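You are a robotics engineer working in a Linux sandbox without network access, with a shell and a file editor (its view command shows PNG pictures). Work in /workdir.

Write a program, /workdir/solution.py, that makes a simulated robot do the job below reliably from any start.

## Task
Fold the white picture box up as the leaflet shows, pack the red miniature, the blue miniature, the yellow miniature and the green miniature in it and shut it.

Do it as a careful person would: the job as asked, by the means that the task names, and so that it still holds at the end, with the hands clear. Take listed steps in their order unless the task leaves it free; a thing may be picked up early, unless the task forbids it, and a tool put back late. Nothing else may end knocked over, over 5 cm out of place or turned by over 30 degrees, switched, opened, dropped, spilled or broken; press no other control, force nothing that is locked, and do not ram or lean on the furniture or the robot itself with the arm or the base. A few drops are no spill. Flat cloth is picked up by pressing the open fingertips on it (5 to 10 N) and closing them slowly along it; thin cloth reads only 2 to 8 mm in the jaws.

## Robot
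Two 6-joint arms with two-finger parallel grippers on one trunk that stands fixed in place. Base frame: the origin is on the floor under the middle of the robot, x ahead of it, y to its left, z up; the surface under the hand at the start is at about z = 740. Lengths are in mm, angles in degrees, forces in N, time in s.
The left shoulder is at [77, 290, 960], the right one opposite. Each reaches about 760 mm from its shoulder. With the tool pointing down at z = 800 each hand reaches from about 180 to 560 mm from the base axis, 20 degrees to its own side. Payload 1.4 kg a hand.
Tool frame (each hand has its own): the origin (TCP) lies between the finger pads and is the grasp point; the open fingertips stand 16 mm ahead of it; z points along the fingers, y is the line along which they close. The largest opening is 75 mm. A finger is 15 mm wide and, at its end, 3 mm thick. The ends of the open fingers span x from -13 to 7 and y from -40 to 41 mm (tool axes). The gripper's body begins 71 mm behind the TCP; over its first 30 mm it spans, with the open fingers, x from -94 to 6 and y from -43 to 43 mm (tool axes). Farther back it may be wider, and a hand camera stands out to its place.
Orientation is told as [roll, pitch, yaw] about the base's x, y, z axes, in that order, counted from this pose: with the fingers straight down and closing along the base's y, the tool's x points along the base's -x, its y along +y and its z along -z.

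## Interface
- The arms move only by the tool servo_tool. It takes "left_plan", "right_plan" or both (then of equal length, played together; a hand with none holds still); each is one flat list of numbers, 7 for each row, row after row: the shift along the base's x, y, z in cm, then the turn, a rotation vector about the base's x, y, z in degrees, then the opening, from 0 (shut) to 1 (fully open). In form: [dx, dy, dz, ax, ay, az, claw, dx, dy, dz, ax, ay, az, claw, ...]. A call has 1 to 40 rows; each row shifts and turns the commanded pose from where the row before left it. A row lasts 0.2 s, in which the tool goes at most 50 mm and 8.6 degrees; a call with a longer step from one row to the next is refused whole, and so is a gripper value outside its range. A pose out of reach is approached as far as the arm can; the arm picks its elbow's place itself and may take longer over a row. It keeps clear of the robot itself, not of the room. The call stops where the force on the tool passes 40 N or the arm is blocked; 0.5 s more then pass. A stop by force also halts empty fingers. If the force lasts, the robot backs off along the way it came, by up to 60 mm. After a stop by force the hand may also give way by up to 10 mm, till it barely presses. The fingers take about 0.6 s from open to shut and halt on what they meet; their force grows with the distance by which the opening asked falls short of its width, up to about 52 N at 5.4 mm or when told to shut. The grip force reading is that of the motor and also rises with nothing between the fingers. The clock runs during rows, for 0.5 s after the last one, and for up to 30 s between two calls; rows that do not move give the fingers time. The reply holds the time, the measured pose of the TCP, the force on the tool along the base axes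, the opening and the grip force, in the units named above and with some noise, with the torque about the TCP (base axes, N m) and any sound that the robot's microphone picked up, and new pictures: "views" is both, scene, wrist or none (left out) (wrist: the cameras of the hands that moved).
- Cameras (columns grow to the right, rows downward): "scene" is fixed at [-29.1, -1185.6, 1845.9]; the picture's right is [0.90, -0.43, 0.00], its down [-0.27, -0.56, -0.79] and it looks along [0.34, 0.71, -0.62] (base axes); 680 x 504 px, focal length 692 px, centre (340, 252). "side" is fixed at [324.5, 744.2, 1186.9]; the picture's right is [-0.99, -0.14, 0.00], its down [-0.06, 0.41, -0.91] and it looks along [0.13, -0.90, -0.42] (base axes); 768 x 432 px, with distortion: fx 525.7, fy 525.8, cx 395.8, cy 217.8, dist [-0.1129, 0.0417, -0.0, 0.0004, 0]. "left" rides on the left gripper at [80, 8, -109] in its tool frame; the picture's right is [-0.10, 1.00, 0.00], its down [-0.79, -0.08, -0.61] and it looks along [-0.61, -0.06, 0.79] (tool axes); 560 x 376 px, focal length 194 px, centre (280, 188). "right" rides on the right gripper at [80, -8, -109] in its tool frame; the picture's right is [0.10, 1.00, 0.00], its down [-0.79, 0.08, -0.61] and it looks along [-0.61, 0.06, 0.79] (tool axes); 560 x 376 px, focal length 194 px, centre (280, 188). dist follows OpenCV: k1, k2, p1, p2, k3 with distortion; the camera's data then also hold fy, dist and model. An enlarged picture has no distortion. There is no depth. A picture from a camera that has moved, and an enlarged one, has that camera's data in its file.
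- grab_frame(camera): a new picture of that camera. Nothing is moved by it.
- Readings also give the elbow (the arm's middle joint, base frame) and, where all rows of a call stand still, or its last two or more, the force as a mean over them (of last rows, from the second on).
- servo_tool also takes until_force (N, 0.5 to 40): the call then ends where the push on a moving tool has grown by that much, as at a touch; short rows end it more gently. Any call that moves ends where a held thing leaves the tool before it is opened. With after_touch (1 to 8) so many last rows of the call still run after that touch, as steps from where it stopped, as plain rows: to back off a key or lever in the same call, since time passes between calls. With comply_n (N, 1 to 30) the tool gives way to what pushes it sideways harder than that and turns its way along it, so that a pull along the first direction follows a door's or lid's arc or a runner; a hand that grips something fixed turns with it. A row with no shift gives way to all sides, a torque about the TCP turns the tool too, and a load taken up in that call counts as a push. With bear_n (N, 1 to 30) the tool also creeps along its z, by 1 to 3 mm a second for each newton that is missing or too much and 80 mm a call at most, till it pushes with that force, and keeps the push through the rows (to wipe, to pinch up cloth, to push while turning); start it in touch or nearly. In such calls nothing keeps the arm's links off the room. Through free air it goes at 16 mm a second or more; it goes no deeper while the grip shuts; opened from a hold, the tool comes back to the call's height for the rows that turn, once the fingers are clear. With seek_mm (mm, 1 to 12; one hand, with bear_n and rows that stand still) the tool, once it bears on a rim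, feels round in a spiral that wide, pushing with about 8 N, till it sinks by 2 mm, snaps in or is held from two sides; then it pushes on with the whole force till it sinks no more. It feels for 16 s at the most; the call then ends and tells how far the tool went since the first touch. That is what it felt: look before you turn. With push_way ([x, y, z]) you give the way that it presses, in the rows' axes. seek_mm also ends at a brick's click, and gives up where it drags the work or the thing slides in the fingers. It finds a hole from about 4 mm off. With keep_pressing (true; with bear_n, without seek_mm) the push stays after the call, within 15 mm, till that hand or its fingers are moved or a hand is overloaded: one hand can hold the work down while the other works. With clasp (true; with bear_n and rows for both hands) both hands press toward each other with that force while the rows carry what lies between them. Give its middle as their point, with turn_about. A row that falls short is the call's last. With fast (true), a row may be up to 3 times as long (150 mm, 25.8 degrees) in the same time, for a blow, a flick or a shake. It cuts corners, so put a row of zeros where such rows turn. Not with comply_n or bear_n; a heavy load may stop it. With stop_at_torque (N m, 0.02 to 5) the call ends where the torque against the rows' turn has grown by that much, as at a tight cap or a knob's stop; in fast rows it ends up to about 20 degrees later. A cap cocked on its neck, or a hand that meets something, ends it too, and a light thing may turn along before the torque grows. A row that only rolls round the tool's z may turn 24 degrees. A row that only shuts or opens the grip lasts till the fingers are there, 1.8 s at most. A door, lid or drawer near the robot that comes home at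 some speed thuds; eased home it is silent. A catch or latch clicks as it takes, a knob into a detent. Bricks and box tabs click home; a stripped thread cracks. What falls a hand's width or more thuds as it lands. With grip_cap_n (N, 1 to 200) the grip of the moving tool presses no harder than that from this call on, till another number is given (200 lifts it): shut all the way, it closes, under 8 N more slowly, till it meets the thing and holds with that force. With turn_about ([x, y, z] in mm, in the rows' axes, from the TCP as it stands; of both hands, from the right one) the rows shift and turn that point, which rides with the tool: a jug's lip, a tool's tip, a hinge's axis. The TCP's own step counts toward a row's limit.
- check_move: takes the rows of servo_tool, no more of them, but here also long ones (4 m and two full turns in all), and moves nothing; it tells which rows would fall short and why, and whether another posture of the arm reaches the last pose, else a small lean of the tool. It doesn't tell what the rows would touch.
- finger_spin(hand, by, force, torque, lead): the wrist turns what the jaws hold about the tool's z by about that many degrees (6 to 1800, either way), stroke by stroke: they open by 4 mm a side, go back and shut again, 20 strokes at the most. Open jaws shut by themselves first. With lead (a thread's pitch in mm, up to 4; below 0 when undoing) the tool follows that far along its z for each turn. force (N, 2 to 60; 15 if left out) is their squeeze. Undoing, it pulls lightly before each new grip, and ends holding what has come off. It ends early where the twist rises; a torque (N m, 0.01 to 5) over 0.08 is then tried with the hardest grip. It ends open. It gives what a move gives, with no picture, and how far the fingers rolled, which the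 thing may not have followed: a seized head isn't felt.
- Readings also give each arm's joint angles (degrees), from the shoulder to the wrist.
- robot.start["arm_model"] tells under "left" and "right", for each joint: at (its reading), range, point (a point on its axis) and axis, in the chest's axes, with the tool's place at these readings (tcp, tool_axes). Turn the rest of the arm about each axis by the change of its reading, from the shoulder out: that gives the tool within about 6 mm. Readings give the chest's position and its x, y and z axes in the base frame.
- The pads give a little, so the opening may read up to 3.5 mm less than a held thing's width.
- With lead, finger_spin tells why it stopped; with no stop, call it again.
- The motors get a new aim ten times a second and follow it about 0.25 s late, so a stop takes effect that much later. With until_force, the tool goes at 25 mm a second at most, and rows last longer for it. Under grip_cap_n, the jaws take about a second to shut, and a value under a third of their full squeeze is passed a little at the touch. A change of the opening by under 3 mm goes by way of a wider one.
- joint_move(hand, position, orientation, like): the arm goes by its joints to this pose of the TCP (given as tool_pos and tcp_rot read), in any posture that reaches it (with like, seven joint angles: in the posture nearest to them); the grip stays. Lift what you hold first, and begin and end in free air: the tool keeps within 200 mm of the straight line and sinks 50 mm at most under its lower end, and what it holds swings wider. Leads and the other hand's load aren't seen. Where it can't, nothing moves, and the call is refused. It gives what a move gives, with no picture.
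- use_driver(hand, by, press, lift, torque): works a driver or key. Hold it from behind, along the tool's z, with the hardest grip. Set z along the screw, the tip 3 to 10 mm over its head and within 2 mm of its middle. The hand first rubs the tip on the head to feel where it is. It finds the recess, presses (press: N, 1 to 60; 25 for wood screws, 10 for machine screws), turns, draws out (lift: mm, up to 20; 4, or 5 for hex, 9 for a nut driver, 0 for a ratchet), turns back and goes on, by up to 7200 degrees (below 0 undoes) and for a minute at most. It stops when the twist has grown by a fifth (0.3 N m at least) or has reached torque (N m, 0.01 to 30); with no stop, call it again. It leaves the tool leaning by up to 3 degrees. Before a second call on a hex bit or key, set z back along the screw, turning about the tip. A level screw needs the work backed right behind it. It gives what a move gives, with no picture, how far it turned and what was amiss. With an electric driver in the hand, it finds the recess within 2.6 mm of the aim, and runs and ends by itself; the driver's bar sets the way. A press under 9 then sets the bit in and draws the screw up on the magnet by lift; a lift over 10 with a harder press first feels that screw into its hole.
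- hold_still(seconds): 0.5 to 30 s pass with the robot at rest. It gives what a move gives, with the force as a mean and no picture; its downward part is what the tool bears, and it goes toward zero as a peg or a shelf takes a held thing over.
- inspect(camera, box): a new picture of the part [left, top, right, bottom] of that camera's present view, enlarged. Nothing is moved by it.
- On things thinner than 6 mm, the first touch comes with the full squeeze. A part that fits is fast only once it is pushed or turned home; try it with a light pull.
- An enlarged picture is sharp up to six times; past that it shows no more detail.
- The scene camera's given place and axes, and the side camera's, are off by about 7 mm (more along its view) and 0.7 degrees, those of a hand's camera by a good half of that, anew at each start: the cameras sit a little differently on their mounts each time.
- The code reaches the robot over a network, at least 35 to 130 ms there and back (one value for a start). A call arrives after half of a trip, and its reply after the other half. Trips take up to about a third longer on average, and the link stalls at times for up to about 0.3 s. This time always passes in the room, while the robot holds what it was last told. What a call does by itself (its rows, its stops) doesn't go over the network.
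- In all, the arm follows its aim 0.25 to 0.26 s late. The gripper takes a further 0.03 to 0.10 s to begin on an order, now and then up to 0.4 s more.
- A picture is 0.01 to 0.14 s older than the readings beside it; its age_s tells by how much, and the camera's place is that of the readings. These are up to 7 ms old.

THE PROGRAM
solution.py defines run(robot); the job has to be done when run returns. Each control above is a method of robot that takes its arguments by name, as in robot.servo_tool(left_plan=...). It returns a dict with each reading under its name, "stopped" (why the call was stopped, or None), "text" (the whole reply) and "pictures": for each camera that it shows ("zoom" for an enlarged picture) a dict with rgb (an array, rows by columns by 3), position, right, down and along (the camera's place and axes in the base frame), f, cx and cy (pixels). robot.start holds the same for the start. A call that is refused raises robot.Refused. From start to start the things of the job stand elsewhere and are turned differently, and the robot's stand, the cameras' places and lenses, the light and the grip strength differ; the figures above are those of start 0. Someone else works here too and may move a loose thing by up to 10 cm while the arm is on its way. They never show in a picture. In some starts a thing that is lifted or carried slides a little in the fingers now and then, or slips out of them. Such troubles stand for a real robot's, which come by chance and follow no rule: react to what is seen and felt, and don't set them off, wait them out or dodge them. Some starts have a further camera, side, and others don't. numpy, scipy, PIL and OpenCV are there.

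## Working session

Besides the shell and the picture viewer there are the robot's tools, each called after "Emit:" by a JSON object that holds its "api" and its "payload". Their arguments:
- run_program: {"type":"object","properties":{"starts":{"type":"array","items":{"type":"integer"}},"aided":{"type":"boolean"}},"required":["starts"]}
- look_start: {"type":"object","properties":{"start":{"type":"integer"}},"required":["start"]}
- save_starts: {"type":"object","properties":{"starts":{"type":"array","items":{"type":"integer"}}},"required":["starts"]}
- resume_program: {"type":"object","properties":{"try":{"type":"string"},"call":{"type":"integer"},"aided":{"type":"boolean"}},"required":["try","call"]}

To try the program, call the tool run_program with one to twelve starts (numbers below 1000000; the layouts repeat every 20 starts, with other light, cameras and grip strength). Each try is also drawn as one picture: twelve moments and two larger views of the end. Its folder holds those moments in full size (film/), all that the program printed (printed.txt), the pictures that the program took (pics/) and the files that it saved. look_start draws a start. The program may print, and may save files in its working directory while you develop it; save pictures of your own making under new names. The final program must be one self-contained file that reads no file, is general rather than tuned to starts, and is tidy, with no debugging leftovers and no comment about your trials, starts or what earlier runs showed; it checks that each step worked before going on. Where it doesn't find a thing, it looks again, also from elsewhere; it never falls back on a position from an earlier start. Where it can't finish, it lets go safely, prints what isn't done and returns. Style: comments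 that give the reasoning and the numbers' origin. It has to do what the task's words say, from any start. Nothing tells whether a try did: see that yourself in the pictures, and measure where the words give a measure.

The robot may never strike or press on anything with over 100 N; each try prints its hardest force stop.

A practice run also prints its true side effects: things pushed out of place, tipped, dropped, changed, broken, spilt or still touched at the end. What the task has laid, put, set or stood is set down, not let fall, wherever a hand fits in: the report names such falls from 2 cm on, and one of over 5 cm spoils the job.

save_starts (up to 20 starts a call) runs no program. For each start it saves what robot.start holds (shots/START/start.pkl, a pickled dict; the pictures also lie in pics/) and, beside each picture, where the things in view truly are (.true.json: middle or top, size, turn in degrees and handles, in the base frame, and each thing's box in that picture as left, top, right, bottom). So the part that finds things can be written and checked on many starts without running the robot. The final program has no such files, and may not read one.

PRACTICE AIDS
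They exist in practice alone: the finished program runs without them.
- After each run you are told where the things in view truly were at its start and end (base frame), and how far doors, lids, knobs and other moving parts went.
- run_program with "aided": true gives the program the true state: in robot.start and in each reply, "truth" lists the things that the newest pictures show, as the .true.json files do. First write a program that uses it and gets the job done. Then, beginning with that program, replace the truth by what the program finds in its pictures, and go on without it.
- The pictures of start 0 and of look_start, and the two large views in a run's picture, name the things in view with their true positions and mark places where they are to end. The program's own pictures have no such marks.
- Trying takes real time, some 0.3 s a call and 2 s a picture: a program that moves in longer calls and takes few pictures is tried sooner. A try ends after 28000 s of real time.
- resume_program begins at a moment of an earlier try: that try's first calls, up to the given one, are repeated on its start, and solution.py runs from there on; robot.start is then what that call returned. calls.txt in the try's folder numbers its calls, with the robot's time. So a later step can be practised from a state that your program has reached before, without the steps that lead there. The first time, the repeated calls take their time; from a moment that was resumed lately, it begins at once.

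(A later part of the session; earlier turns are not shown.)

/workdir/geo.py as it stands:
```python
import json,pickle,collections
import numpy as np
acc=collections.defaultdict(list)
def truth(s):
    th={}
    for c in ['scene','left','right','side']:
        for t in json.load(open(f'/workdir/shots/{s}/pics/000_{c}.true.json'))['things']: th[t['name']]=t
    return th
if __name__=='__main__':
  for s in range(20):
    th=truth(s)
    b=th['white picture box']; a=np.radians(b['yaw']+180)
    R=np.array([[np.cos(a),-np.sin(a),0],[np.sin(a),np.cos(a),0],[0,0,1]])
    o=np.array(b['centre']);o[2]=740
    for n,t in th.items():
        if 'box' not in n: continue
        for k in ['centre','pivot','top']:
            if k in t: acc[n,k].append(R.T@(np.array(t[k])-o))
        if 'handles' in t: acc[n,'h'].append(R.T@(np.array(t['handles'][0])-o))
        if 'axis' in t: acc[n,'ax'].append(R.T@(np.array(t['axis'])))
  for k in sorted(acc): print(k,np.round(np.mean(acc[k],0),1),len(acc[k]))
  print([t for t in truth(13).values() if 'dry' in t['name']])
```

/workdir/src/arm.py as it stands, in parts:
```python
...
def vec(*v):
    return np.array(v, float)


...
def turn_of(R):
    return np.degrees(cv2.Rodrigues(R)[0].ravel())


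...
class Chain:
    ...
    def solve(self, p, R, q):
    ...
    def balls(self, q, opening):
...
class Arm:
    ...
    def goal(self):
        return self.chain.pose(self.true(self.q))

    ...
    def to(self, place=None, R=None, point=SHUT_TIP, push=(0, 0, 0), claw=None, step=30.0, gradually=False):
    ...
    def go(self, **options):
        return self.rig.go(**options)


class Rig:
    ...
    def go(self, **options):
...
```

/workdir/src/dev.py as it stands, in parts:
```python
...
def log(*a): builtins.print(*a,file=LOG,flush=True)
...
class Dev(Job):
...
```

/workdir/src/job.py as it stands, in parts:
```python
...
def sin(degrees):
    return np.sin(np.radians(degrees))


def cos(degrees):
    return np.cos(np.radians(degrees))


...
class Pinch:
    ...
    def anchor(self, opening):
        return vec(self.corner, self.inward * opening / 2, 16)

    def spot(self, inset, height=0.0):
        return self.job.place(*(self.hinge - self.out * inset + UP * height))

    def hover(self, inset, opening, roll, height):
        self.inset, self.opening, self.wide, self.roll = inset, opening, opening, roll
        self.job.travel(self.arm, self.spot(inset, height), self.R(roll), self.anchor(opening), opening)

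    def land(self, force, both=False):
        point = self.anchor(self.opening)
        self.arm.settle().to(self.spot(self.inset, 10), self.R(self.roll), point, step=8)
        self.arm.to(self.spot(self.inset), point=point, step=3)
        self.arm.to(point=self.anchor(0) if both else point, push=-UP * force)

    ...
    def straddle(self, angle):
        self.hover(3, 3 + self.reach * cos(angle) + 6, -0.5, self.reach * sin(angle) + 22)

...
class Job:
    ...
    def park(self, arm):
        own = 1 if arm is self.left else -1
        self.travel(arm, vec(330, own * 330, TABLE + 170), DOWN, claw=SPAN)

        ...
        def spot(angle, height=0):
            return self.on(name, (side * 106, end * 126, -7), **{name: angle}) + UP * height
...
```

Emit:
{"api": "resume_program", "payload": {"try": "039_start4", "call": 9, "aided": true}}

```text
start 4: the program ran to its end; ended at 518 s after 430 calls; force stops 1, the hardest at 48 N; side effects: none; picture: runs/052_start4/film.png
truly, at the start (base frame, mm): white picture box middle [328.0, 4.0, 741.0], turned 170.0 degrees; red miniature middle [573.0, -113.0, 754.0], turned 85.0 degrees; white picture box inside top [327.0, 3.0, 743.0], turned 170.0 degrees; blue miniature middle [585.0, -31.0, 754.0], turned 80.0 degrees; yellow miniature middle [596.0, 50.0, 754.0], turned 83.0 degrees; green miniature middle [607.0, 131.0, 754.0], turned 79.0 degrees; white picture box back wall middle [308.0, -110.0, 741.0], turned to -0.0 degrees (shut 90.0, open 0.0); white picture box inner wall middle [355.0, 164.0, 741.0], turned to 0.0 degrees (shut 90.0, open 0.0); white picture box wall top middle [351.0, 142.0, 741.0], turned to 0.0 degrees (shut 90.0, open 0.0); white picture box front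 wall middle [347.0, 119.0, 741.0], turned to -0.0 degrees (shut 90.0, open 0.0); white picture box left back ear middle [417.0, -128.0, 741.0], turned to 0.0 degrees (shut 90.0, open 0.0); white picture box lid middle [289.0, -220.0, 741.0], turned to 0.0 degrees (shut 90.0, open 0.0); white picture box right back ear middle [199.0, -91.0, 741.0], turned to 0.0 degrees (shut 90.0, open 0.0); white picture box right front ear middle [238.0, 139.0, 741.0], turned to 0.0 degrees (shut 90.0, open 0.0); white picture box left front ear middle [457.0, 101.0, 741.0], turned to 0.0 degrees (shut 90.0, open 0.0); white picture box left lid wing middle [389.0, -239.0, 741.0], turned to 0.0 degrees (shut 90.0, open 0.0)
truly, at the end (base frame, mm): white picture box middle [377.0, -6.0, 741.0], turned 178.0 degrees; red miniature middle [573.0, -113.0, 754.0], turned 85.0 degrees; white picture box inside top [377.0, -8.0, 743.0], turned 178.0 degrees; blue miniature middle [585.0, -31.0, 754.0], turned 80.0 degrees; yellow miniature middle [596.0, 50.0, 754.0], turned 83.0 degrees; green miniature middle [607.0, 131.0, 754.0], turned 79.0 degrees; white picture box right side middle [270.0, -3.0, 753.0], turned to 37.1 degrees (shut 90.0, open 0.0); white picture box right front ear middle [273.0, 114.0, 753.0], turned to 0.1 degrees (shut 90.0, open 0.0); white picture box front wall middle [380.0, 110.0, 742.0], turned to 0.7 degrees (shut 90.0, open 0.0); white picture box right back ear middle [267.0, -119.0, 753.0], turned to 1.1 degrees (shut 90.0, open 0.0); white picture box wall top middle [381.0, 133.0, 742.0], turned to -0.0 degrees (shut 90.0, open 0.0); white picture box inner wall middle [381.0, 155.0, 742.0], turned to -0.0 degrees (shut 90.0, open 0.0); white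 picture box lid flap middle [367.0, -340.0, 741.0], turned to 0.0 degrees (shut 90.0, open 0.0); white picture box back wall middle [373.0, -122.0, 742.0], turned to 0.0 degrees (shut 90.0, open 0.0); white picture box lid middle [370.0, -233.0, 742.0], turned to -0.1 degrees (shut 90.0, open 0.0); white picture box left side middle [472.0, -9.0, 761.0], turned to 79.3 degrees (shut 90.0, open 0.0)
truly, parts that move: white picture box back wall turns from 90 (shut) to 0 (open) degrees: -0 at the start, -0.1 to 0.4 on the way, 0 at the end; white picture box inner wall turns from 90 (shut) to 0 (open) degrees: 0 at the start, 0 to 0 on the way, -0 at the end; white picture box wall top turns from 90 (shut) to 0 (open) degrees: 0 at the start, 0 to 0 on the way, -0 at the end; white picture box front wall turns from 90 (shut) to 0 (open) degrees: -0 at the start, -0 to 1.1 on the way, 0.7 at the end; white picture box left back ear turns from 90 (shut) to 0 (open) degrees: 0 at the start, -2.6 to 0.4 on the way, -1 at the end; white picture box lid turns from 90 (shut) to 0 (open) degrees: 0 at the start, -0.3 to 0.1 on the way, -0.1 at the end; white picture box right back ear turns from 90 (shut) to 0 (open) degrees: 0 at the start, 0 to 1.1 on the way, 1.1 at the end; white picture box right front ear turns from 90 (shut) to 0 (open) degrees: 0 at the start, 0 to 0.1 on the way, 0.1 at the end
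```

```bash
cd /workdir && ./lg 4 130 | cut -c1-170
```

```text
  jump (8.8 -3.1 1.7)
v001 #17 lr 552/679 (351 -1 741 1) off (-3 6 1) 
v003 #20 lr 438/552 (351 -1 741 1) off (-3 6 1) 
 r52/g2 r49/g4 r48/g3 r47/g6 r46/g6 r45/g8 r44/g10 l42/g0 l41/g7 l41/g10 l40/g13     side+=7 A(-1.9 2.4) B(38.2 1.6) 159/179 o40.1/37.5 g13
 r46/g0 r44/g1 r44/g8 r43/g12     side+=7 A(-4.8 1.9) B(38.2 1.9) 112/130 o43.0/41.0 g12
     side+=13 A(-1.3 2.6) B(37.9 6.6) 143/151 o39.4/37.5 g8
     side+=13 A(-4.7 1.8) B(37.8 5.9) 102/121 o42.7/41.0 g11
     side+=18 A(0.1 2.8) B(37.2 10.5) 139/142 o37.9/36.5 g8
     side+=18 A(-4.3 2.5) B(37.0 11.0) 105/119 o42.2/41.0 g8
v004 #51 l 303/365 (349 -2 741 2) off (-3 6 1) side+=4
v006 #54 lr 427/550 (349 -2 741 2) off (-3 6 1) 
 r51/g3 r50/g4 r48/g5 r48/g6 r47/g10 l43/g0 l40/g1 l40/g7 l39/g14     side+=10 A(-1.5 2.4) B(37.9 1.4) 156/179 o39.4/37.0 g14
 r48/g0 r47/g1 r46/g6 r46/g13     side+=10 A(-7.8 2.1) B(37.8 1.7) 114/134 o45.6/43.5 g13
     side+=18 A(-0.9 2.4) B(37.5 6.1) 143/155 o38.6/37.0 g10
     side+=18 A(-7.3 2.1) B(37.5 6.1) 108/127 o44.9/43.5 g8
     side+=23 A(-0.1 2.3) B(37.4 9.9) 123/140 o38.2/37.0 g7
     side+=23 A(-7.0 2.4) B(36.5 10.9) 111/131 o44.4/42.5 g7
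     side+=29 A(0.4 2.4) B(36.5 14.2) 122/137 o37.9/36.0 g6
     side+=29 A(-5.5 2.7) B(35.3 15.2) 100/123 o42.7/41.5 g6
     side+=34 A(2.1 3.1) B(34.9 17.9) 110/139 o36.0/35.0 g7
     side+=34 A(-5.3 3.1) B(33.5 19.8) 95/115 o42.2/40.4 g4
v007 #89 l 296/361 (347 -3 741 2) off (-2 6 1) side+=11
v009 #92 lr 429/557 (346 -3 741 2) off (-3 6 1) 
 l43/g2 l43/g9 l42/g12 l41/g11 l40/g10 l39/g10 l38/g10 l38/g9 l36/g16     side+=14 A(1.0 2.5) B(37.5 3.2) 156/166 o36.5/33.9 g16
 r42/g4 r42/g9 r41/g14     side+=14 A(-4.2 1.9) B(37.1 1.4) 109/127 o41.3/38.5 g14
     side+=22 A(1.8 3.0) B(37.0 6.8) 145/157 o35.5/33.9 g10
     side+=22 A(-3.3 2.1) B(36.8 6.3) 102/106 o40.3/38.5 g10
     side+=28 A(1.8 3.0) B(36.3 10.4) 136/141 o35.3/32.8 g9
     side+=28 A(-2.7 2.2) B(36.0 10.3) 95/113 o39.6/37.5 g6
     side+=34 A(2.9 4.0) B(34.8 14.5) 123/132 o33.6/31.8 g13
     side+=34 A(-0.5 2.6) B(35.0 14.3) 89/93 o37.4/36.5 g4
     side+=40 A(3.4 4.8) B(33.8 18.7) 105/124 o33.4/31.8 g12
     side+=40 A(-0.5 3.2) B(33.3 18.5) 83/87 o37.2/35.4 g3
     side+=46 A(3.3 5.0) B(32.1 21.9) 96/114 o33.4/31.8 g12
     side+=46 A(1.4 3.9) B(31.5 21.4) 79/88 o34.8/34.4 g4
     side+=52 A(2.0 5.3) B(29.0 24.9) 92/104 o33.4/31.8 g12
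     side+=52 A(0.8 4.6) B(28.8 25.2) 71/87 o34.8/33.3 g4
     side+=59 A(1.9 6.3) B(26.2 28.0) 75/88 o32.6/31.8 g8
     side+=59 A(1.4 5.5) B(26.0 28.2) 53/62 o33.4/32.3 g9
     side+=64 A(1.6 6.4) B(23.5 30.6) 72/88 o32.6/30.7 g8
     side+=64 A(1.1 5.8) B(23.3 30.8) 54/61 o33.4/31.2 g9
v010 #134 l 257/365 (345 -5 741 2) off (-3 6 1) side+=31
v011 #136 l 218/293 (345 -5 741 2) off (-3 6 1) 
 l38/g10 l38/g10 l37/g9 l36/g10 l35/g9 l33/g8 l33/g8 l30/g9 l30/g15     side+=40 A(0.5 2.8) B(30.0 3.0) 126/180 o29.5/27.8 g15
     side+=46 A(0.5 3.2) B(29.4 6.0) 124/174 o29.0/27.8 g12
     side+=53 A(0.3 3.3) B(28.5 8.9) 117/168 o28.8/27.8 g10
     side+=59 A(0.2 3.7) B(27.2 12.2) 102/148 o28.3/27.8 g8
     side+=65 A(0.2 3.5) B(26.3 14.6) 93/136 o28.3/26.8 g7
     side+=72 A(1.0 3.4) B(24.4 16.7) 74/122 o26.9/25.7 g9
     side+=80 A(0.2 5.4) B(20.8 20.7) 63/101 o25.7/24.6 g9
     side+=86 A(-0.4 5.7) B(18.4 22.2) 45/82 o25.0/23.6 g13
     side+=93 A(-0.8 5.6) B(15.9 23.8) 48/77 o24.7/23.6 g12
v012 #165 l 222/317 (344 -4 741 3) off (-2 6 2) side+=47
v013 #167 l 201/287 (343 -4 741 3) off (-3 6 2) 
     side+=56 A(-17.1 3.0) B(26.6 11.0) 113/151 o44.4/44.1 g2
     side+=62 A(-6.0 3.9) B(26.3 15.2) 87/133 o34.3/33.9 g0
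  >> 173 stopped in row 3 (left hand): the held thing left the tool; the commanded pose is now the measured one
     side+=68 A(-22.2 -2.8) B(1.0 8.2) 46/96 o25.7/22.6 g2
     side+=102 A(-4.7 4.8) B(8.1 11.9) 73/95 o14.6/11.3 g2
     side+=121 A(-2.1 2.3) B(-0.2 3.4) 69/80 o2.2/0.0 g56
     side+=130 A(-2.7 3.8) B(-1.1 5.2) 47/52 o2.2/0.0 g55
     side+=135 A(-2.8 4.2) B(-1.2 6.0) 51/53 o2.4/0.0 g55
    side+=136 o2.4/0.0 g55 e (-10 -4 -1) push (0 0 -8) F (-4 2 18)
v014 #187 l 231/327 (336 -8 741 1) off (-2 6 2) side+=81
== fold_near_side #187
v015 #189 l 208/247 (335 -9 741 1) off (-3 5 2) 
v016 #192 l 197/294 (339 -2 741 -0) off (-4 7 2) 
  >> 193 right hand out of reach, approached as far as the arm can: row 14 (row 14: the arm would meet the other arm; short by 13.0 mm and 
v018 #195 lr 474/660 (338 -3 741 0) off (-5 6 2) 
  >> 196 right hand out of reach, approached as far as the arm can: row 10 (row 10: the arm would meet the robot's body; short by 10.0 mm a
 r50/g0 r48/g0 r46/g0 r43/g0 r42/g3 r41/g4 r39/g3 r38/g5 r37/g6 l43/g0 l41/g0 l39/g0 l37/g0 l35/g0 l33/g0 l31/g0 l29/g0 l27/g0     side-=0 A(12.3 3.9) B(37.0 4.5) 171/223
 r38/g0 r36/g0 r33/g1 r30/g0 r29/g0 r26/g0 r25/g0 r22/g0 r20/g0     side-=0 A(5.7 2.5) B(23.7 3.2) 146/179 o18.0/18.0 g0
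  >> 233 stopped in row 3 (left hand): the arm was blocked (hand on the other arm); the commanded pose is now the measured one
  jump (9.0 2.0 -0.0)
v019 #235 l 185/252 (347 -0 740 -1) off (-5 7 1) 
v021 #238 lr 398/554 (347 -1 741 -1) off (-5 6 1) 
  >> 239 left hand out of reach, approached as far as the arm can: row 10 (row 10: the arm would meet the robot's body; short by 11.0 mm an
  >> 239 right hand out of reach, approached as far as the arm can: row 10 (row 10: the arm would meet the robot's body; short by 4.0 mm an
 r50/g0 r48/g3 r47/g1 r45/g3 r43/g4 r42/g5 r41/g7 r40/g6 r39/g9 l42/g1 l40/g2 l39/g4 l38/g5 l36/g6 l36/g6 l35/g11 l35/g9 l33/g8     side-=6 A(4.7 2.7) B(37.8 3.5) 167/220
 r40/g0 r38/g1 r37/g7 r37/g7 r35/g6 r35/g5 r34/g12     side-=4 A(3.7 2.7) B(37.8 4.0) 157/188 o34.1/31.5 g12
  >> 272 left hand out of reach, approached as far as the arm can: row 5 (row 5: the arm would meet the other arm; short by 9.0 mm and 2.0 
  jump (13.0 -1.0 -1.0)
v022 #274 l 193/265 (360 -1 740 -1) off (-5 7 2) 
  >> 275 stopped in row 4 (left hand): the force on the tool passed its limit at 48 N (the readings are from after the stop); the commanded
v024 #277 lr 488/592 (360 1 740 -1) off (-5 9 2) 
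  >> 278 left hand out of reach, approached as far as the arm can: row 13 (row 13: the arm would meet the robot's body; short by 7.0 mm and
 r50/g0 r48/g0 r46/g0 r44/g0 r42/g0 r40/g0 r37/g0 r36/g0 r34/g0 l43/g0 l41/g0 l40/g6 l40/g10 l39/g14     side-=1 A(-1.3 2.2) B(37.8 1.5) 192/240 o39.1/36.5 g14
 r34/g0 r31/g0 r29/g0 r27/g0 r25/g0 r23/g0 r21/g0 r19/g0 r17/g0     side-=1 A(-31.8 56.8) B(-22.4 57.8) 216/231 o14.4/14.4 g0
  >> 312 right hand out of reach, approached as far as the arm can: row 12 (row 12: joint 4 at its end (1 is at the shoulder); short by 17.
v025 #313 l 255/367 (362 -1 740 -1) off (-4 8 2) 
v027 #316 lr 433/655 (362 -1 741 -1) off (-4 8 2) 
  >> 317 left hand out of reach, approached as far as the arm can: row 13 (row 13: the arm would meet the robot's body; short by 11.0 mm an
 r50/g0 r48/g0 r46/g3 r45/g3 r43/g3 r42/g5 r41/g6 r40/g6 r39/g7 l42/g0 l40/g1 l40/g7 l38/g9 l38/g8 l37/g13     side-=2 A(0.7 2.4) B(37.7 2.5) 179/218 o37.0/35.0 g13
 r40/g0 r38/g1 r37/g6 r35/g1 r33/g0 r31/g0 r28/g0 r26/g0 r24/g0     side-=0 A(2.3 2.2) B(23.7 2.8) 151/181 o21.4/21.6 g0
v028 #352 l 267/374 (369 1 741 0) off (-4 7 1) 
  >> 353 right hand out of reach, approached as far as the arm can: row 21 (row 21: the arm would meet the other arm; short by 9.0 mm and 3
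v030 #355 lr 420/559 (368 2 741 1) off (-5 8 2) 
  >> 356 left hand out of reach, approached as far as the arm can: row 13 (row 13: the arm would meet the robot's body; short by 11.0 mm an
 r51/g3 r49/g2 r48/g0 r47/g2 r45/g3 r44/g5 r43/g7 r43/g7 r41/g7 l43/g1 l42/g0 l40/g0 l39/g7 l38/g8 l38/g8 l37/g15     side-=7 A(0.2 2.4) B(37.6 2.6) 178/222 o37.4/34.5 g1
 r43/g0 r41/g2 r41/g8 r40/g11 r40/g16     side-=7 A(-2.1 2.1) B(37.5 2.0) 159/187 o39.6/37.0 g16
     side-=13 A(1.6 2.6) B(37.3 6.5) 170/205 o36.0/33.4 g8
     side-=13 A(-1.3 2.2) B(37.4 5.6) 159/181 o38.9/37.0 g11
     side-=18 A(3.1 3.3) B(36.7 10.3) 163/201 o34.3/32.4 g13
     side-=18 A(-0.6 2.4) B(36.8 10.2) 144/174 o38.2/37.0 g8
     side-=24 A(2.9 3.7) B(35.6 14.1) 132/194 o34.3/32.4 g13
     side-=24 A(-0.8 2.8) B(35.6 14.5) 123/165 o38.2/36.0 g7
     side-=29 A(2.7 3.7) B(34.2 17.3) 143/184 o34.3/32.4 g13
     side-=29 A(0.8 3.2) B(33.9 17.8) 120/143 o36.2/34.9 g7
     side-=35 A(2.4 4.0) B(32.3 20.9) 136/157 o34.3/32.4 g12
     side-=35 A(0.8 3.4) B(32.0 21.4) 96/112 o36.0/33.9 g4
     side-=41 A(2.1 4.3) B(30.1 24.1) 112/124 o34.3/32.4 g12
     side-=41 A(1.9 4.5) B(29.6 24.7) 69/88 o34.3/32.8 g8
     side-=47 A(2.2 4.7) B(27.5 27.1) 99/101 o33.8/32.4 g10
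     side-=47 A(2.7 3.1) B(28.2 26.1) 53/72 o34.3/31.8 g7
     side-=52 A(2.2 5.3) B(24.8 30.1) 95/99 o33.6/32.4 g8
     side-=52 A(2.7 7.0) B(23.8 30.7) 69/74 o31.7/30.7 g8
v031 #410 l 253/377 (373 1 741 -0) off (-4 7 2) side-=23
v032 #412 l 209/304 (372 1 741 -0) off (-5 7 2) 
 l40/g0 l38/g4 l38/g10 l37/g10 l36/g10 l36/g10 l34/g12     side-=26 A(0.6 3.1) B(34.6 3.9) 145/188 o34.1/32.0 g12
     side-=32 A(0.6 2.9) B(34.4 6.9) 145/185 o34.1/32.0 g12
     side-=38 A(0.3 3.3) B(33.6 10.9) 133/177 o34.1/32.0 g11
     side-=44 A(0.3 3.5) B(32.3 14.4) 129/172 o33.8/32.0 g9
     side-=50 A(0.1 3.8) B(30.8 17.6) 126/164 o33.6/31.0 g8
     side-=57 A(0.9 4.8) B(28.4 20.9) 133/157 o31.9/29.9 g13
     side-=63 A(0.6 4.4) B(26.5 23.1) 103/130 o31.9/29.9 g13
     side-=69 A(0.3 4.5) B(24.0 25.9) 93/103 o31.9/29.9 g12
     side-=75 A(0.0 4.6) B(21.4 28.1) 83/89 o31.7/29.9 g12
v033 #439 l 216/313 (372 1 741 0) off (-5 7 2) side-=37
CRASH Trouble('the side- does not stay up') [('run', 946), ('fold_near_side', 820), ('crease', 812)]
== end #439
```

```bash
cd /workdir
ls runs/052_start4 | head -20; grep -E '^ *(193|196|239|278|317|356|233|272|275)[ :.]' runs/052_start4/calls.txt | cut -c1-600; head -c 600 runs/052_start4/calls.txt
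```

```text
calls.txt
ck_fold_far_side.pkl
ck_fold_near_side.pkl
film
film.png
log.txt
pics
printed.txt
rec.pkl
solution.py
v000.jpg
v001.jpg
v002.jpg
v003.jpg
v004.jpg
v005.jpg
v006.jpg
v007.jpg
v008.jpg
v009.jpg
193 227.1 s servo_tool
196 230.0 s servo_tool
233 276.0 s servo_tool
239 287.2 s servo_tool
272 325.8 s servo_tool
275 330.6 s servo_tool
278 334.1 s servo_tool
317 385.4 s servo_tool
356 438.4 s servo_tool
1 2.4 s servo_tool
2 2.5 s grab_frame
3 2.6 s grab_frame
4 5.1 s servo_tool
5 5.2 s grab_frame
6 5.2 s grab_frame
7 9.7 s servo_tool
8 9.8 s grab_frame
9 9.9 s grab_frame
10 15.3 s servo_tool
11 17.7 s servo_tool
12 19.3 s servo_tool
13 20.1 s servo_tool
14 20.9 s servo_tool
15 24.1 s servo_tool
16 24.2 s grab_frame
17 24.3 s grab_frame
18 28.0 s servo_tool
19 28.1 s grab_frame
20 28.1 s grab_frame
21 31.4 s servo_tool
22 32.2 s servo_tool
23 33.5 s servo_tool
24 34.8 s servo_tool
25 36.1 s servo_tool
26 37.4 s servo_tool
27 38.4 s servo_tool
28 39.7 s servo_tool
29 41.5 s servo_tool
30 42.5 s
```

```bash
cd /workdir && cat > /tmp/h.py <<'E'
import pickle,sys,os,numpy as np,runpy
os.makedirs('/tmp/dry',exist_ok=True); os.chdir('/tmp/dry')
src=''.join(open('/workdir/src/%s.py'%n).read() for n in('arm','box','eye','job'))
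exec(src)
np.set_printoptions(precision=1,suppress=True,linewidth=160)
class Rb:
    def __init__(s,n=4): s.start=pickle.load(open('/workdir/shots/%d/start.pkl'%n,'rb'))
def job(x=345,y=0,n=4):
    j=Job(Rb(n)); j.box[:]=x,y,740,0; return j
def cq(a): return a.chain.solve(*a.command,a.q)
E
cat > /tmp/t1.py <<'E'
exec(open('/tmp/h.py').read())
for x in (338,347,360,368):
  for nm,al,ln in (('left',72,20),('right',-72,22)):
    j=job(x); a=getattr(j,nm); h=Pinch(j,a,'side-',al,ln)
    h.straddle(0) if nm=='left' else h.hover(13,56,-3,22)
    a.settle=lambda a=a:a
    h.land(24,both=nm=='right'); q=cq(a); b=a.chain.balls(q,48); k=np.argmin(b[:,0]-b[:,3])
    print(x,nm,'cmd',a.command[0],'goal',a.goal()[0],'dq',q-a.q,'q',q,'minx ball',k,b[k])
E
python3 /tmp/t1.py
```

```text
338 left cmd [171.2 128.6 731.4] goal [225.3  71.8 759.7] dq [ 0.3  5.   4.   6.1 -2.   1. ] q [ 52.8  23.9 144.5  10.4  76.3 -35.1] minx ball 25 [ 136.7  198.7 1201.6   38. ]
338 right cmd [ 182.9 -131.1  728.3] goal [230.6 -72.4 758.4] dq [0.3 4.8 3.8 6.  0.2 0.1] q [ 52.3  23.  147.    5.5  79.  -36.7] minx ball 25 [ 135.1 -202.8 1203.3   38. ]
347 left cmd [178.6 127.7 730.4] goal [234.3  71.8 759.7] dq [ 0.3  5.1  4.   6.1 -1.9  1. ] q [ 51.3  24.9 143.1  11.2  75.9 -36.6] minx ball 25 [ 141.9  197.5 1199.7   38. ]
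347 right cmd [ 190.4 -130.2  727.3] goal [239.6 -72.4 758.4] dq [0.3 4.9 3.9 6.  0.3 0.1] q [ 50.8  23.9 145.5   6.3  78.6 -38.2] minx ball 25 [ 140.2 -201.6 1201.6   38. ]
360 left cmd [189.3 126.5 729. ] goal [247.3  71.8 759.7] dq [ 0.3  5.3  4.   6.1 -1.8  1. ] q [ 49.3  26.4 140.9  12.5  75.5 -38.6] minx ball 25 [ 149.5  195.8 1196.8   38. ]
360 right cmd [ 201.2 -128.8  725.9] goal [252.6 -72.4 758.4] dq [0.3 5.1 3.9 5.8 0.4 0.1] q [ 48.7  25.4 143.4   7.5  78.  -40.2] minx ball 25 [ 147.7 -200.  1198.8   38. ]
368 left cmd [196.  125.8 728. ] goal [255.3  71.8 759.7] dq [ 0.3  5.4  4.1  6.1 -1.7  1. ] q [ 48.1  27.3 139.6  13.3  75.3 -39.8] minx ball 25 [ 154.2  194.9 1194.8   38. ]
368 right cmd [ 208.  -128.   724.9] goal [260.6 -72.4 758.4] dq [0.3 5.2 3.9 5.8 0.4 0.1] q [ 47.5  26.3 142.    8.3  77.7 -41.3] minx ball 25 [ 152.4 -199.1 1196.9   38. ]
```

View /workdir/runs/052_start4/film.png

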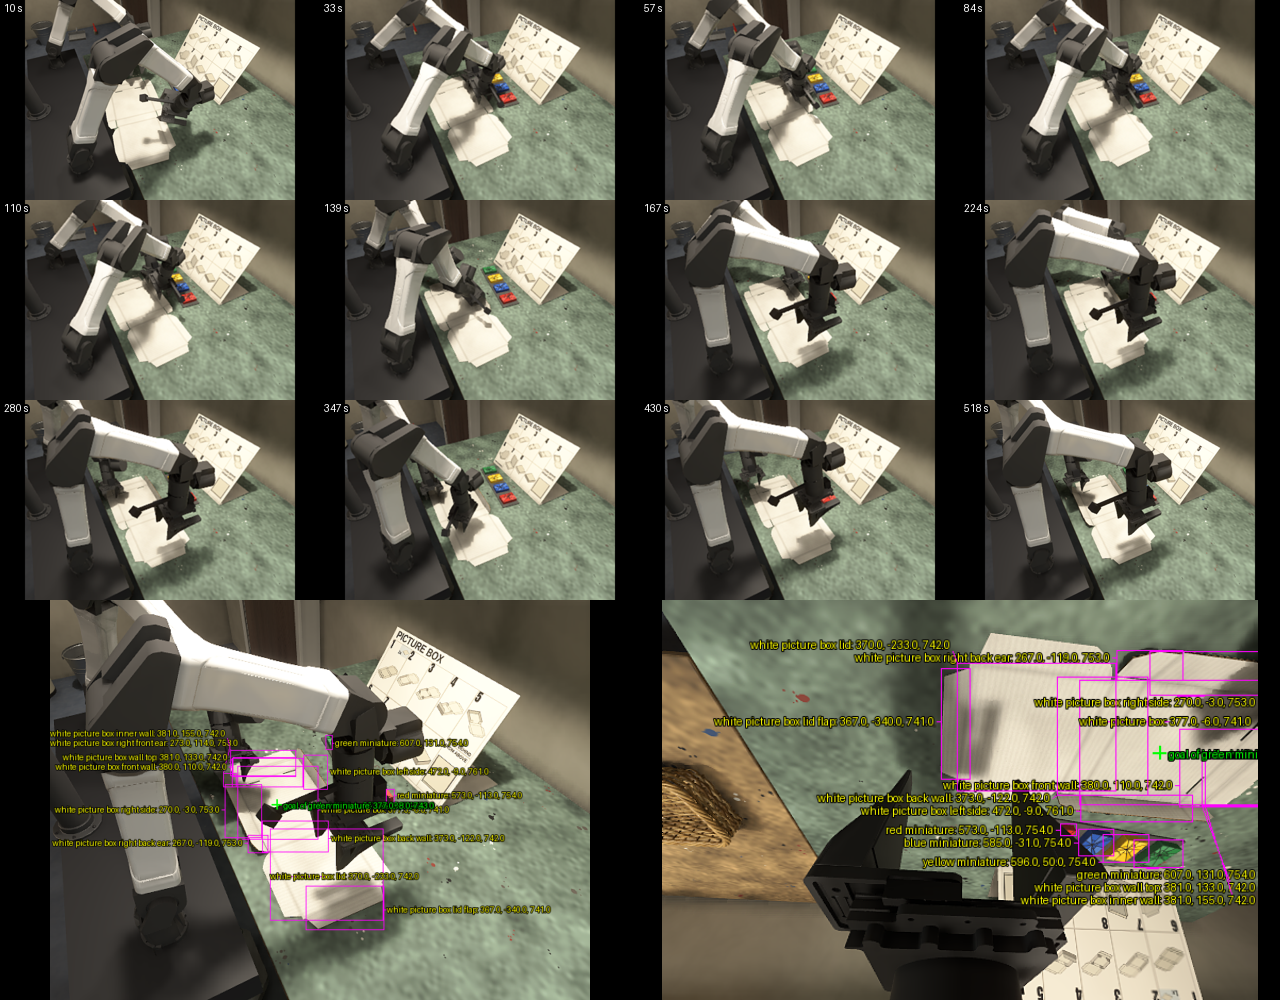

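```bash
cd /workdir && cat > src/x.py <<'E'
import copy,re
def ex(s):
    s.park(s.left); s.park(s.right); s.rig.go()
    for nm,al,ln in (('left',72,20),('right',-72,22)):
      a=getattr(s,nm); keep={k:copy.deepcopy(getattr(a,k)) for k in('command','q','push','claw','slip','rows')}
      for x in (330,345,360):
        o=[]
        for y in (0,60):
         for P,F in ((0,0),(12,0),(18,0),(24,0),(24,3),(24,6)):
            s.box[:]=x,y,740,0; h=Pinch(s,a,'side-',al,ln); h.straddle(0); c1=a.command
            a.to(h.spot(-1.5),point=h.anchor(48),step=3).to(point=h.anchor(48),push=vec(F,0,-P)); c2=a.command; c0=keep['command']
            rows=[*(c1[0]-c0[0])/10,*turn_of(c1[1]@c0[1].T),.6,*(c2[0]-c1[0])/10,*turn_of(c2[1]@c1[1].T),.6]
            b=a.chain.balls(a.chain.solve(*c2,a.q),48)[:18]; m=b[:,0]-b[:,3]
            t=s.robot.check_move(**{nm+'_plan':[float(v) for v in rows]})['text']
            k=re.search(r'short by ([0-9.]+)',t)
            o.append('%d/%d:%.0f,%.0f[%d]%s'%(P,F,c2[0][0],m.min(),m.argmin(),'=X'+k.group(1) if k else ''))
            if k and x==330 and P==24 and F==0 and y==0: log(t[:400])
            a.__dict__.update(copy.deepcopy(keep))
         o.append('|')
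        log(nm,x,' '.join(o))
Dev.ex=ex
E
./mk 4 039 fold_far_side ex | head -3
```

```text
resume try 039_start4 call 9
dry ok
== ex #9
```

Emit:
{"api": "resume_program", "payload": {"try": "039_start4", "call": 9, "aided": true}}

```text
start 4: the program ran to its end; ended at 20 s after 73 calls; force stops 0; side effects: none; picture: runs/053_start4/film.png
truly, at the start (base frame, mm): white picture box middle [328.0, 4.0, 741.0], turned 170.0 degrees; red miniature middle [573.0, -113.0, 754.0], turned 85.0 degrees; white picture box inside top [327.0, 3.0, 743.0], turned 170.0 degrees; blue miniature middle [585.0, -31.0, 754.0], turned 80.0 degrees; yellow miniature middle [596.0, 50.0, 754.0], turned 83.0 degrees; green miniature middle [607.0, 131.0, 754.0], turned 79.0 degrees; white picture box back wall middle [308.0, -110.0, 741.0], turned to -0.0 degrees (shut 90.0, open 0.0); white picture box inner wall middle [355.0, 164.0, 741.0], turned to 0.0 degrees (shut 90.0, open 0.0); white picture box wall top middle [351.0, 142.0, 741.0], turned to 0.0 degrees (shut 90.0, open 0.0); white picture box front wall middle [347.0, 119.0, 741.0], turned to -0.0 degrees (shut 90.0, open 0.0); white picture box left back ear middle [417.0, -128.0, 741.0], turned to 0.0 degrees (shut 90.0, open 0.0); white picture box lid middle [289.0, -220.0, 741.0], turned to 0.0 degrees (shut 90.0, open 0.0); white picture box right back ear middle [199.0, -91.0, 741.0], turned to 0.0 degrees (shut 90.0, open 0.0); white picture box right front ear middle [238.0, 139.0, 741.0], turned to 0.0 degrees (shut 90.0, open 0.0); white picture box left front ear middle [457.0, 101.0, 741.0], turned to 0.0 degrees (shut 90.0, open 0.0); white picture box left lid wing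 middle [389.0, -239.0, 741.0], turned to 0.0 degrees (shut 90.0, open 0.0)
truly, at the end (base frame, mm): white picture box middle [328.0, 4.0, 741.0], turned 170.0 degrees; red miniature middle [573.0, -113.0, 754.0], turned 85.0 degrees; white picture box inside top [327.0, 3.0, 743.0], turned 170.0 degrees; blue miniature middle [585.0, -31.0, 754.0], turned 80.0 degrees; yellow miniature middle [596.0, 50.0, 754.0], turned 83.0 degrees; green miniature middle [607.0, 131.0, 754.0], turned 79.0 degrees; white picture box lid flap middle [271.0, -325.0, 741.0], turned to 0.0 degrees (shut 90.0, open 0.0); white picture box left lid wing middle [389.0, -239.0, 741.0], turned to 0.0 degrees (shut 90.0, open 0.0); white picture box lid middle [289.0, -220.0, 741.0], turned to 0.0 degrees (shut 90.0, open 0.0); white picture box inner wall middle [355.0, 164.0, 741.0], turned to 0.0 degrees (shut 90.0, open 0.0); white picture box wall top middle [351.0, 142.0, 741.0], turned to 0.0 degrees (shut 90.0, open 0.0); white picture box right lid wing middle [188.0, -205.0, 741.0], turned to 0.0 degrees (shut 90.0, open 0.0); white picture box front wall middle [347.0, 119.0, 741.0], turned to -0.0 degrees (shut 90.0, open 0.0); white picture box right front ear middle [238.0, 139.0, 741.0], turned to 0.0 degrees (shut 90.0, open 0.0); white picture box back wall middle [308.0, -110.0, 741.0], turned to -0.0 degrees (shut 90.0, open 0.0); white picture box left back ear middle [417.0, -128.0, 741.0], turned to 0.0 degrees (shut 90.0, open 0.0)
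truly, parts that move: white picture box back wall turns from 90 (shut) to 0 (open) degrees: -0 at the start, -0 to -0 on the way, -0 at the end; white picture box inner wall turns from 90 (shut) to 0 (open) degrees: 0 at the start, 0 to 0 on the way, 0 at the end; white picture box wall top turns from 90 (shut) to 0 (open) degrees: 0 at the start, 0 to 0 on the way, 0 at the end; white picture box front wall turns from 90 (shut) to 0 (open) degrees: -0 at the start, -0 to -0 on the way, -0 at the end; white picture box left back ear turns from 90 (shut) to 0 (open) degrees: 0 at the start, 0 to 0 on the way, 0 at the end; white picture box lid turns from 90 (shut) to 0 (open) degrees: 0 at the start, 0 to 0 on the way, 0 at the end; white picture box right back ear turns from 90 (shut) to 0 (open) degrees: 0 at the start, 0 to 0 on the way, 0 at the end; white picture box right front ear turns from 90 (shut) to 0 (open) degrees: 0 at the start, 0 to 0 on the way, 0 at the end
```

```bash
cd /workdir && cat $(./last 4)/log.txt
```

```text
== ex #9
left hand would fall short: row 1, 2 (row 1: the arm would meet the robot's body; short by 48.0 mm and 13.0 degrees; no clear posture reaches the last pose from here)
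left 330 0/0:207,152[11]=X48.0 12/0:183,135[8]=X48.0 18/0:171,125[8]=X48.0 24/0:159,115[8]=X48.0 24/3:178,130[8]=X48.0 24/6:196,145[8]=X48.0 | 0/0:209,153[11]=X39.0 12/0:183,135[8]=X39.0 18/0:170,124[8]=X39.0 24/0:158,113[8]=X39.0 24/3:179,130[8]=X39.0 24/6:200,147[11]=X39.0 |
left 345 0/0:222,167[11]=X4.0 12/0:197,149[8]=X4.0 18/0:185,138[8]=X4.0 24/0:172,128[8]=X4.0 24/3:191,143[8]=X4.0 24/6:211,159[8]=X4.0 | 0/0:224,169[11]=X21.0 12/0:197,149[8]=X51.0 18/0:184,138[8]=X68.0 24/0:170,127[8]=X85.0 24/3:192,144[8]=X66.0 24/6:214,162[11]=X49.0 |
left 360 0/0:237,182[11] 12/0:211,163[8]=X23.0 18/0:198,152[8]=X45.0 24/0:185,141[8]=X65.0 24/3:205,157[8]=X41.0 24/6:225,174[8] | 0/0:239,184[11] 12/0:212,163[8]=X19.0 18/0:198,151[8]=X39.0 24/0:184,140[8]=X58.0 24/3:206,158[8]=X32.0 24/6:229,177[11] |
right hand would fall short: row 1, 2 (row 1: the arm would meet the robot's body; short by 45.0 mm and 13.0 degrees; no clear posture reaches the last pose from here)
right 330 0/0:208,156[4]=X45.0 12/0:185,137[2]=X45.0 18/0:173,127[2]=X45.0 24/0:161,117[2]=X45.0 24/3:180,132[2]=X45.0 24/6:198,148[2]=X45.0 | 0/0:210,158[4]=X48.0 12/0:188,140[2]=X48.0 18/0:177,131[2]=X48.0 24/0:166,122[2]=X48.0 24/3:183,136[2]=X48.0 24/6:201,150[2]=X48.0 |
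right 345 0/0:223,171[4]=X15.0 12/0:198,151[2]=X53.0 18/0:186,140[2]=X72.0 24/0:173,130[2]=X91.0 24/3:192,146[2]=X75.0 24/6:212,162[2]=X58.0 | 0/0:224,173[4]=X7.0 12/0:201,154[2]=X54.0 18/0:190,144[2]=X75.0 24/0:178,134[2]=X96.0 24/3:196,149[2]=X81.0 24/6:214,164[2]=X64.0 |
right 360 0/0:237,186[4] 12/0:212,164[2]=X21.0 18/0:198,153[2]=X43.0 24/0:185,142[2]=X62.0 24/3:205,159[2]=X38.0 24/6:226,176[2] | 0/0:239,187[4] 12/0:215,167[2]=X17.0 18/0:202,157[2]=X40.0 24/0:190,147[2]=X64.0 24/3:208,162[2]=X37.0 24/6:227,177[2] |
== end #82
```

```bash
cd /workdir
cat > /tmp/t2.py <<'E'
import sys; sys.path.insert(0,'/workdir')
import geo
exec(open('/tmp/h.py').read())
os.chdir('/workdir')
for n in range(20):
    t=geo.truth(n); m=np.array([v['centre'][:2] for k,v in t.items() if 'miniature' in k and 'goal' not in k]); b=[v for k,v in t.items() if 'board' in k]
    c=m.mean(0); u=np.linalg.svd(m-c)[2][0]; u*=np.sign(u[1]); nrm=np.array([u[1],-u[0]])
    if b: c=np.array(b[0]['centre'][:2]); a=np.radians(b[0]['yaw']); u=np.array([np.cos(a),np.sin(a)]); u*=np.sign(u[1]); nrm=np.array([u[1],-u[0]])
    edge=np.array([c+u*s-nrm*42.5 for s in np.linspace(-165,165,67)])
    def lim(y,parts):
        return min([999]+[(edge[(edge[:,1]>y+y0)&(edge[:,1]<y+y1),0]-X).min(initial=999) for X,y0,y1 in parts])
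    flat=[(130.5,-140,144),(118,-313,-142),(92,-351,182)]; up=[(96,-140,144)]+flat[1:]; wu=[(96,-351,182)]
    print(n,len(m),'board' if b else '-',c,'y0: flat %.0f up %.0f'%(lim(0,flat),lim(0,up)),' y235: up %.0f wings %.0f'%(lim(235,up),lim(235,wu)))
E
python3 /tmp/t2.py
```

```text
0 4 - [625.  25.] y0: flat 449 up 484  y235: up 463 wings 482
1 4 - [536.   9.] y0: flat 361 up 378  y235: up 374 wings 395
2 4 - [564.  292.8] y0: flat 402 up 437  y235: up 419 wings 416
3 4 - [573.  19.] y0: flat 397 up 417  y235: up 411 wings 430
4 4 - [590.2   9.2] y0: flat 396 up 407  y235: up 418 wings 434
5 4 - [529.5 -93.8] y0: flat 352 up 355  y235: up 370 wings 389
6 4 - [574. 102.] y0: flat 398 up 433  y235: up 411 wings 433
7 4 - [551.5  79.2] y0: flat 357 up 391  y235: up 370 wings 391
8 4 - [538.  20.] y0: flat 365 up 378  y235: up 378 wings 400
9 4 - [529.   18.5] y0: flat 346 up 358  y235: up 362 wings 382
10 4 - [540.  -52.5] y0: flat 343 up 378  y235: up 358 wings 378
11 4 - [575.  37.] y0: flat 397 up 431  y235: up 411 wings 432
12 4 - [578.  -18.5] y0: flat 393 up 402  y235: up 412 wings 430
13 4 board [536. -55.] y0: flat 359 up 367  y235: up 374 wings 394
14 4 - [538.  -15.2] y0: flat 343 up 349  y235: up 366 wings 381
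15 4 - [578.5  83.2] y0: flat 401 up 435  y235: up 417 wings 426
16 4 - [623.8 -69.5] y0: flat 445 up 449  y235: up 463 wings 481
17 4 - [582.   -8.5] y0: flat 396 up 406  y235: up 415 wings 433
18 4 - [ 545.5 -106. ] y0: flat 363 up 387  y235: up 375 wings 397
19 4 - [545.   28.5] y0: flat 355 up 389  y235: up 373 wings 392
```

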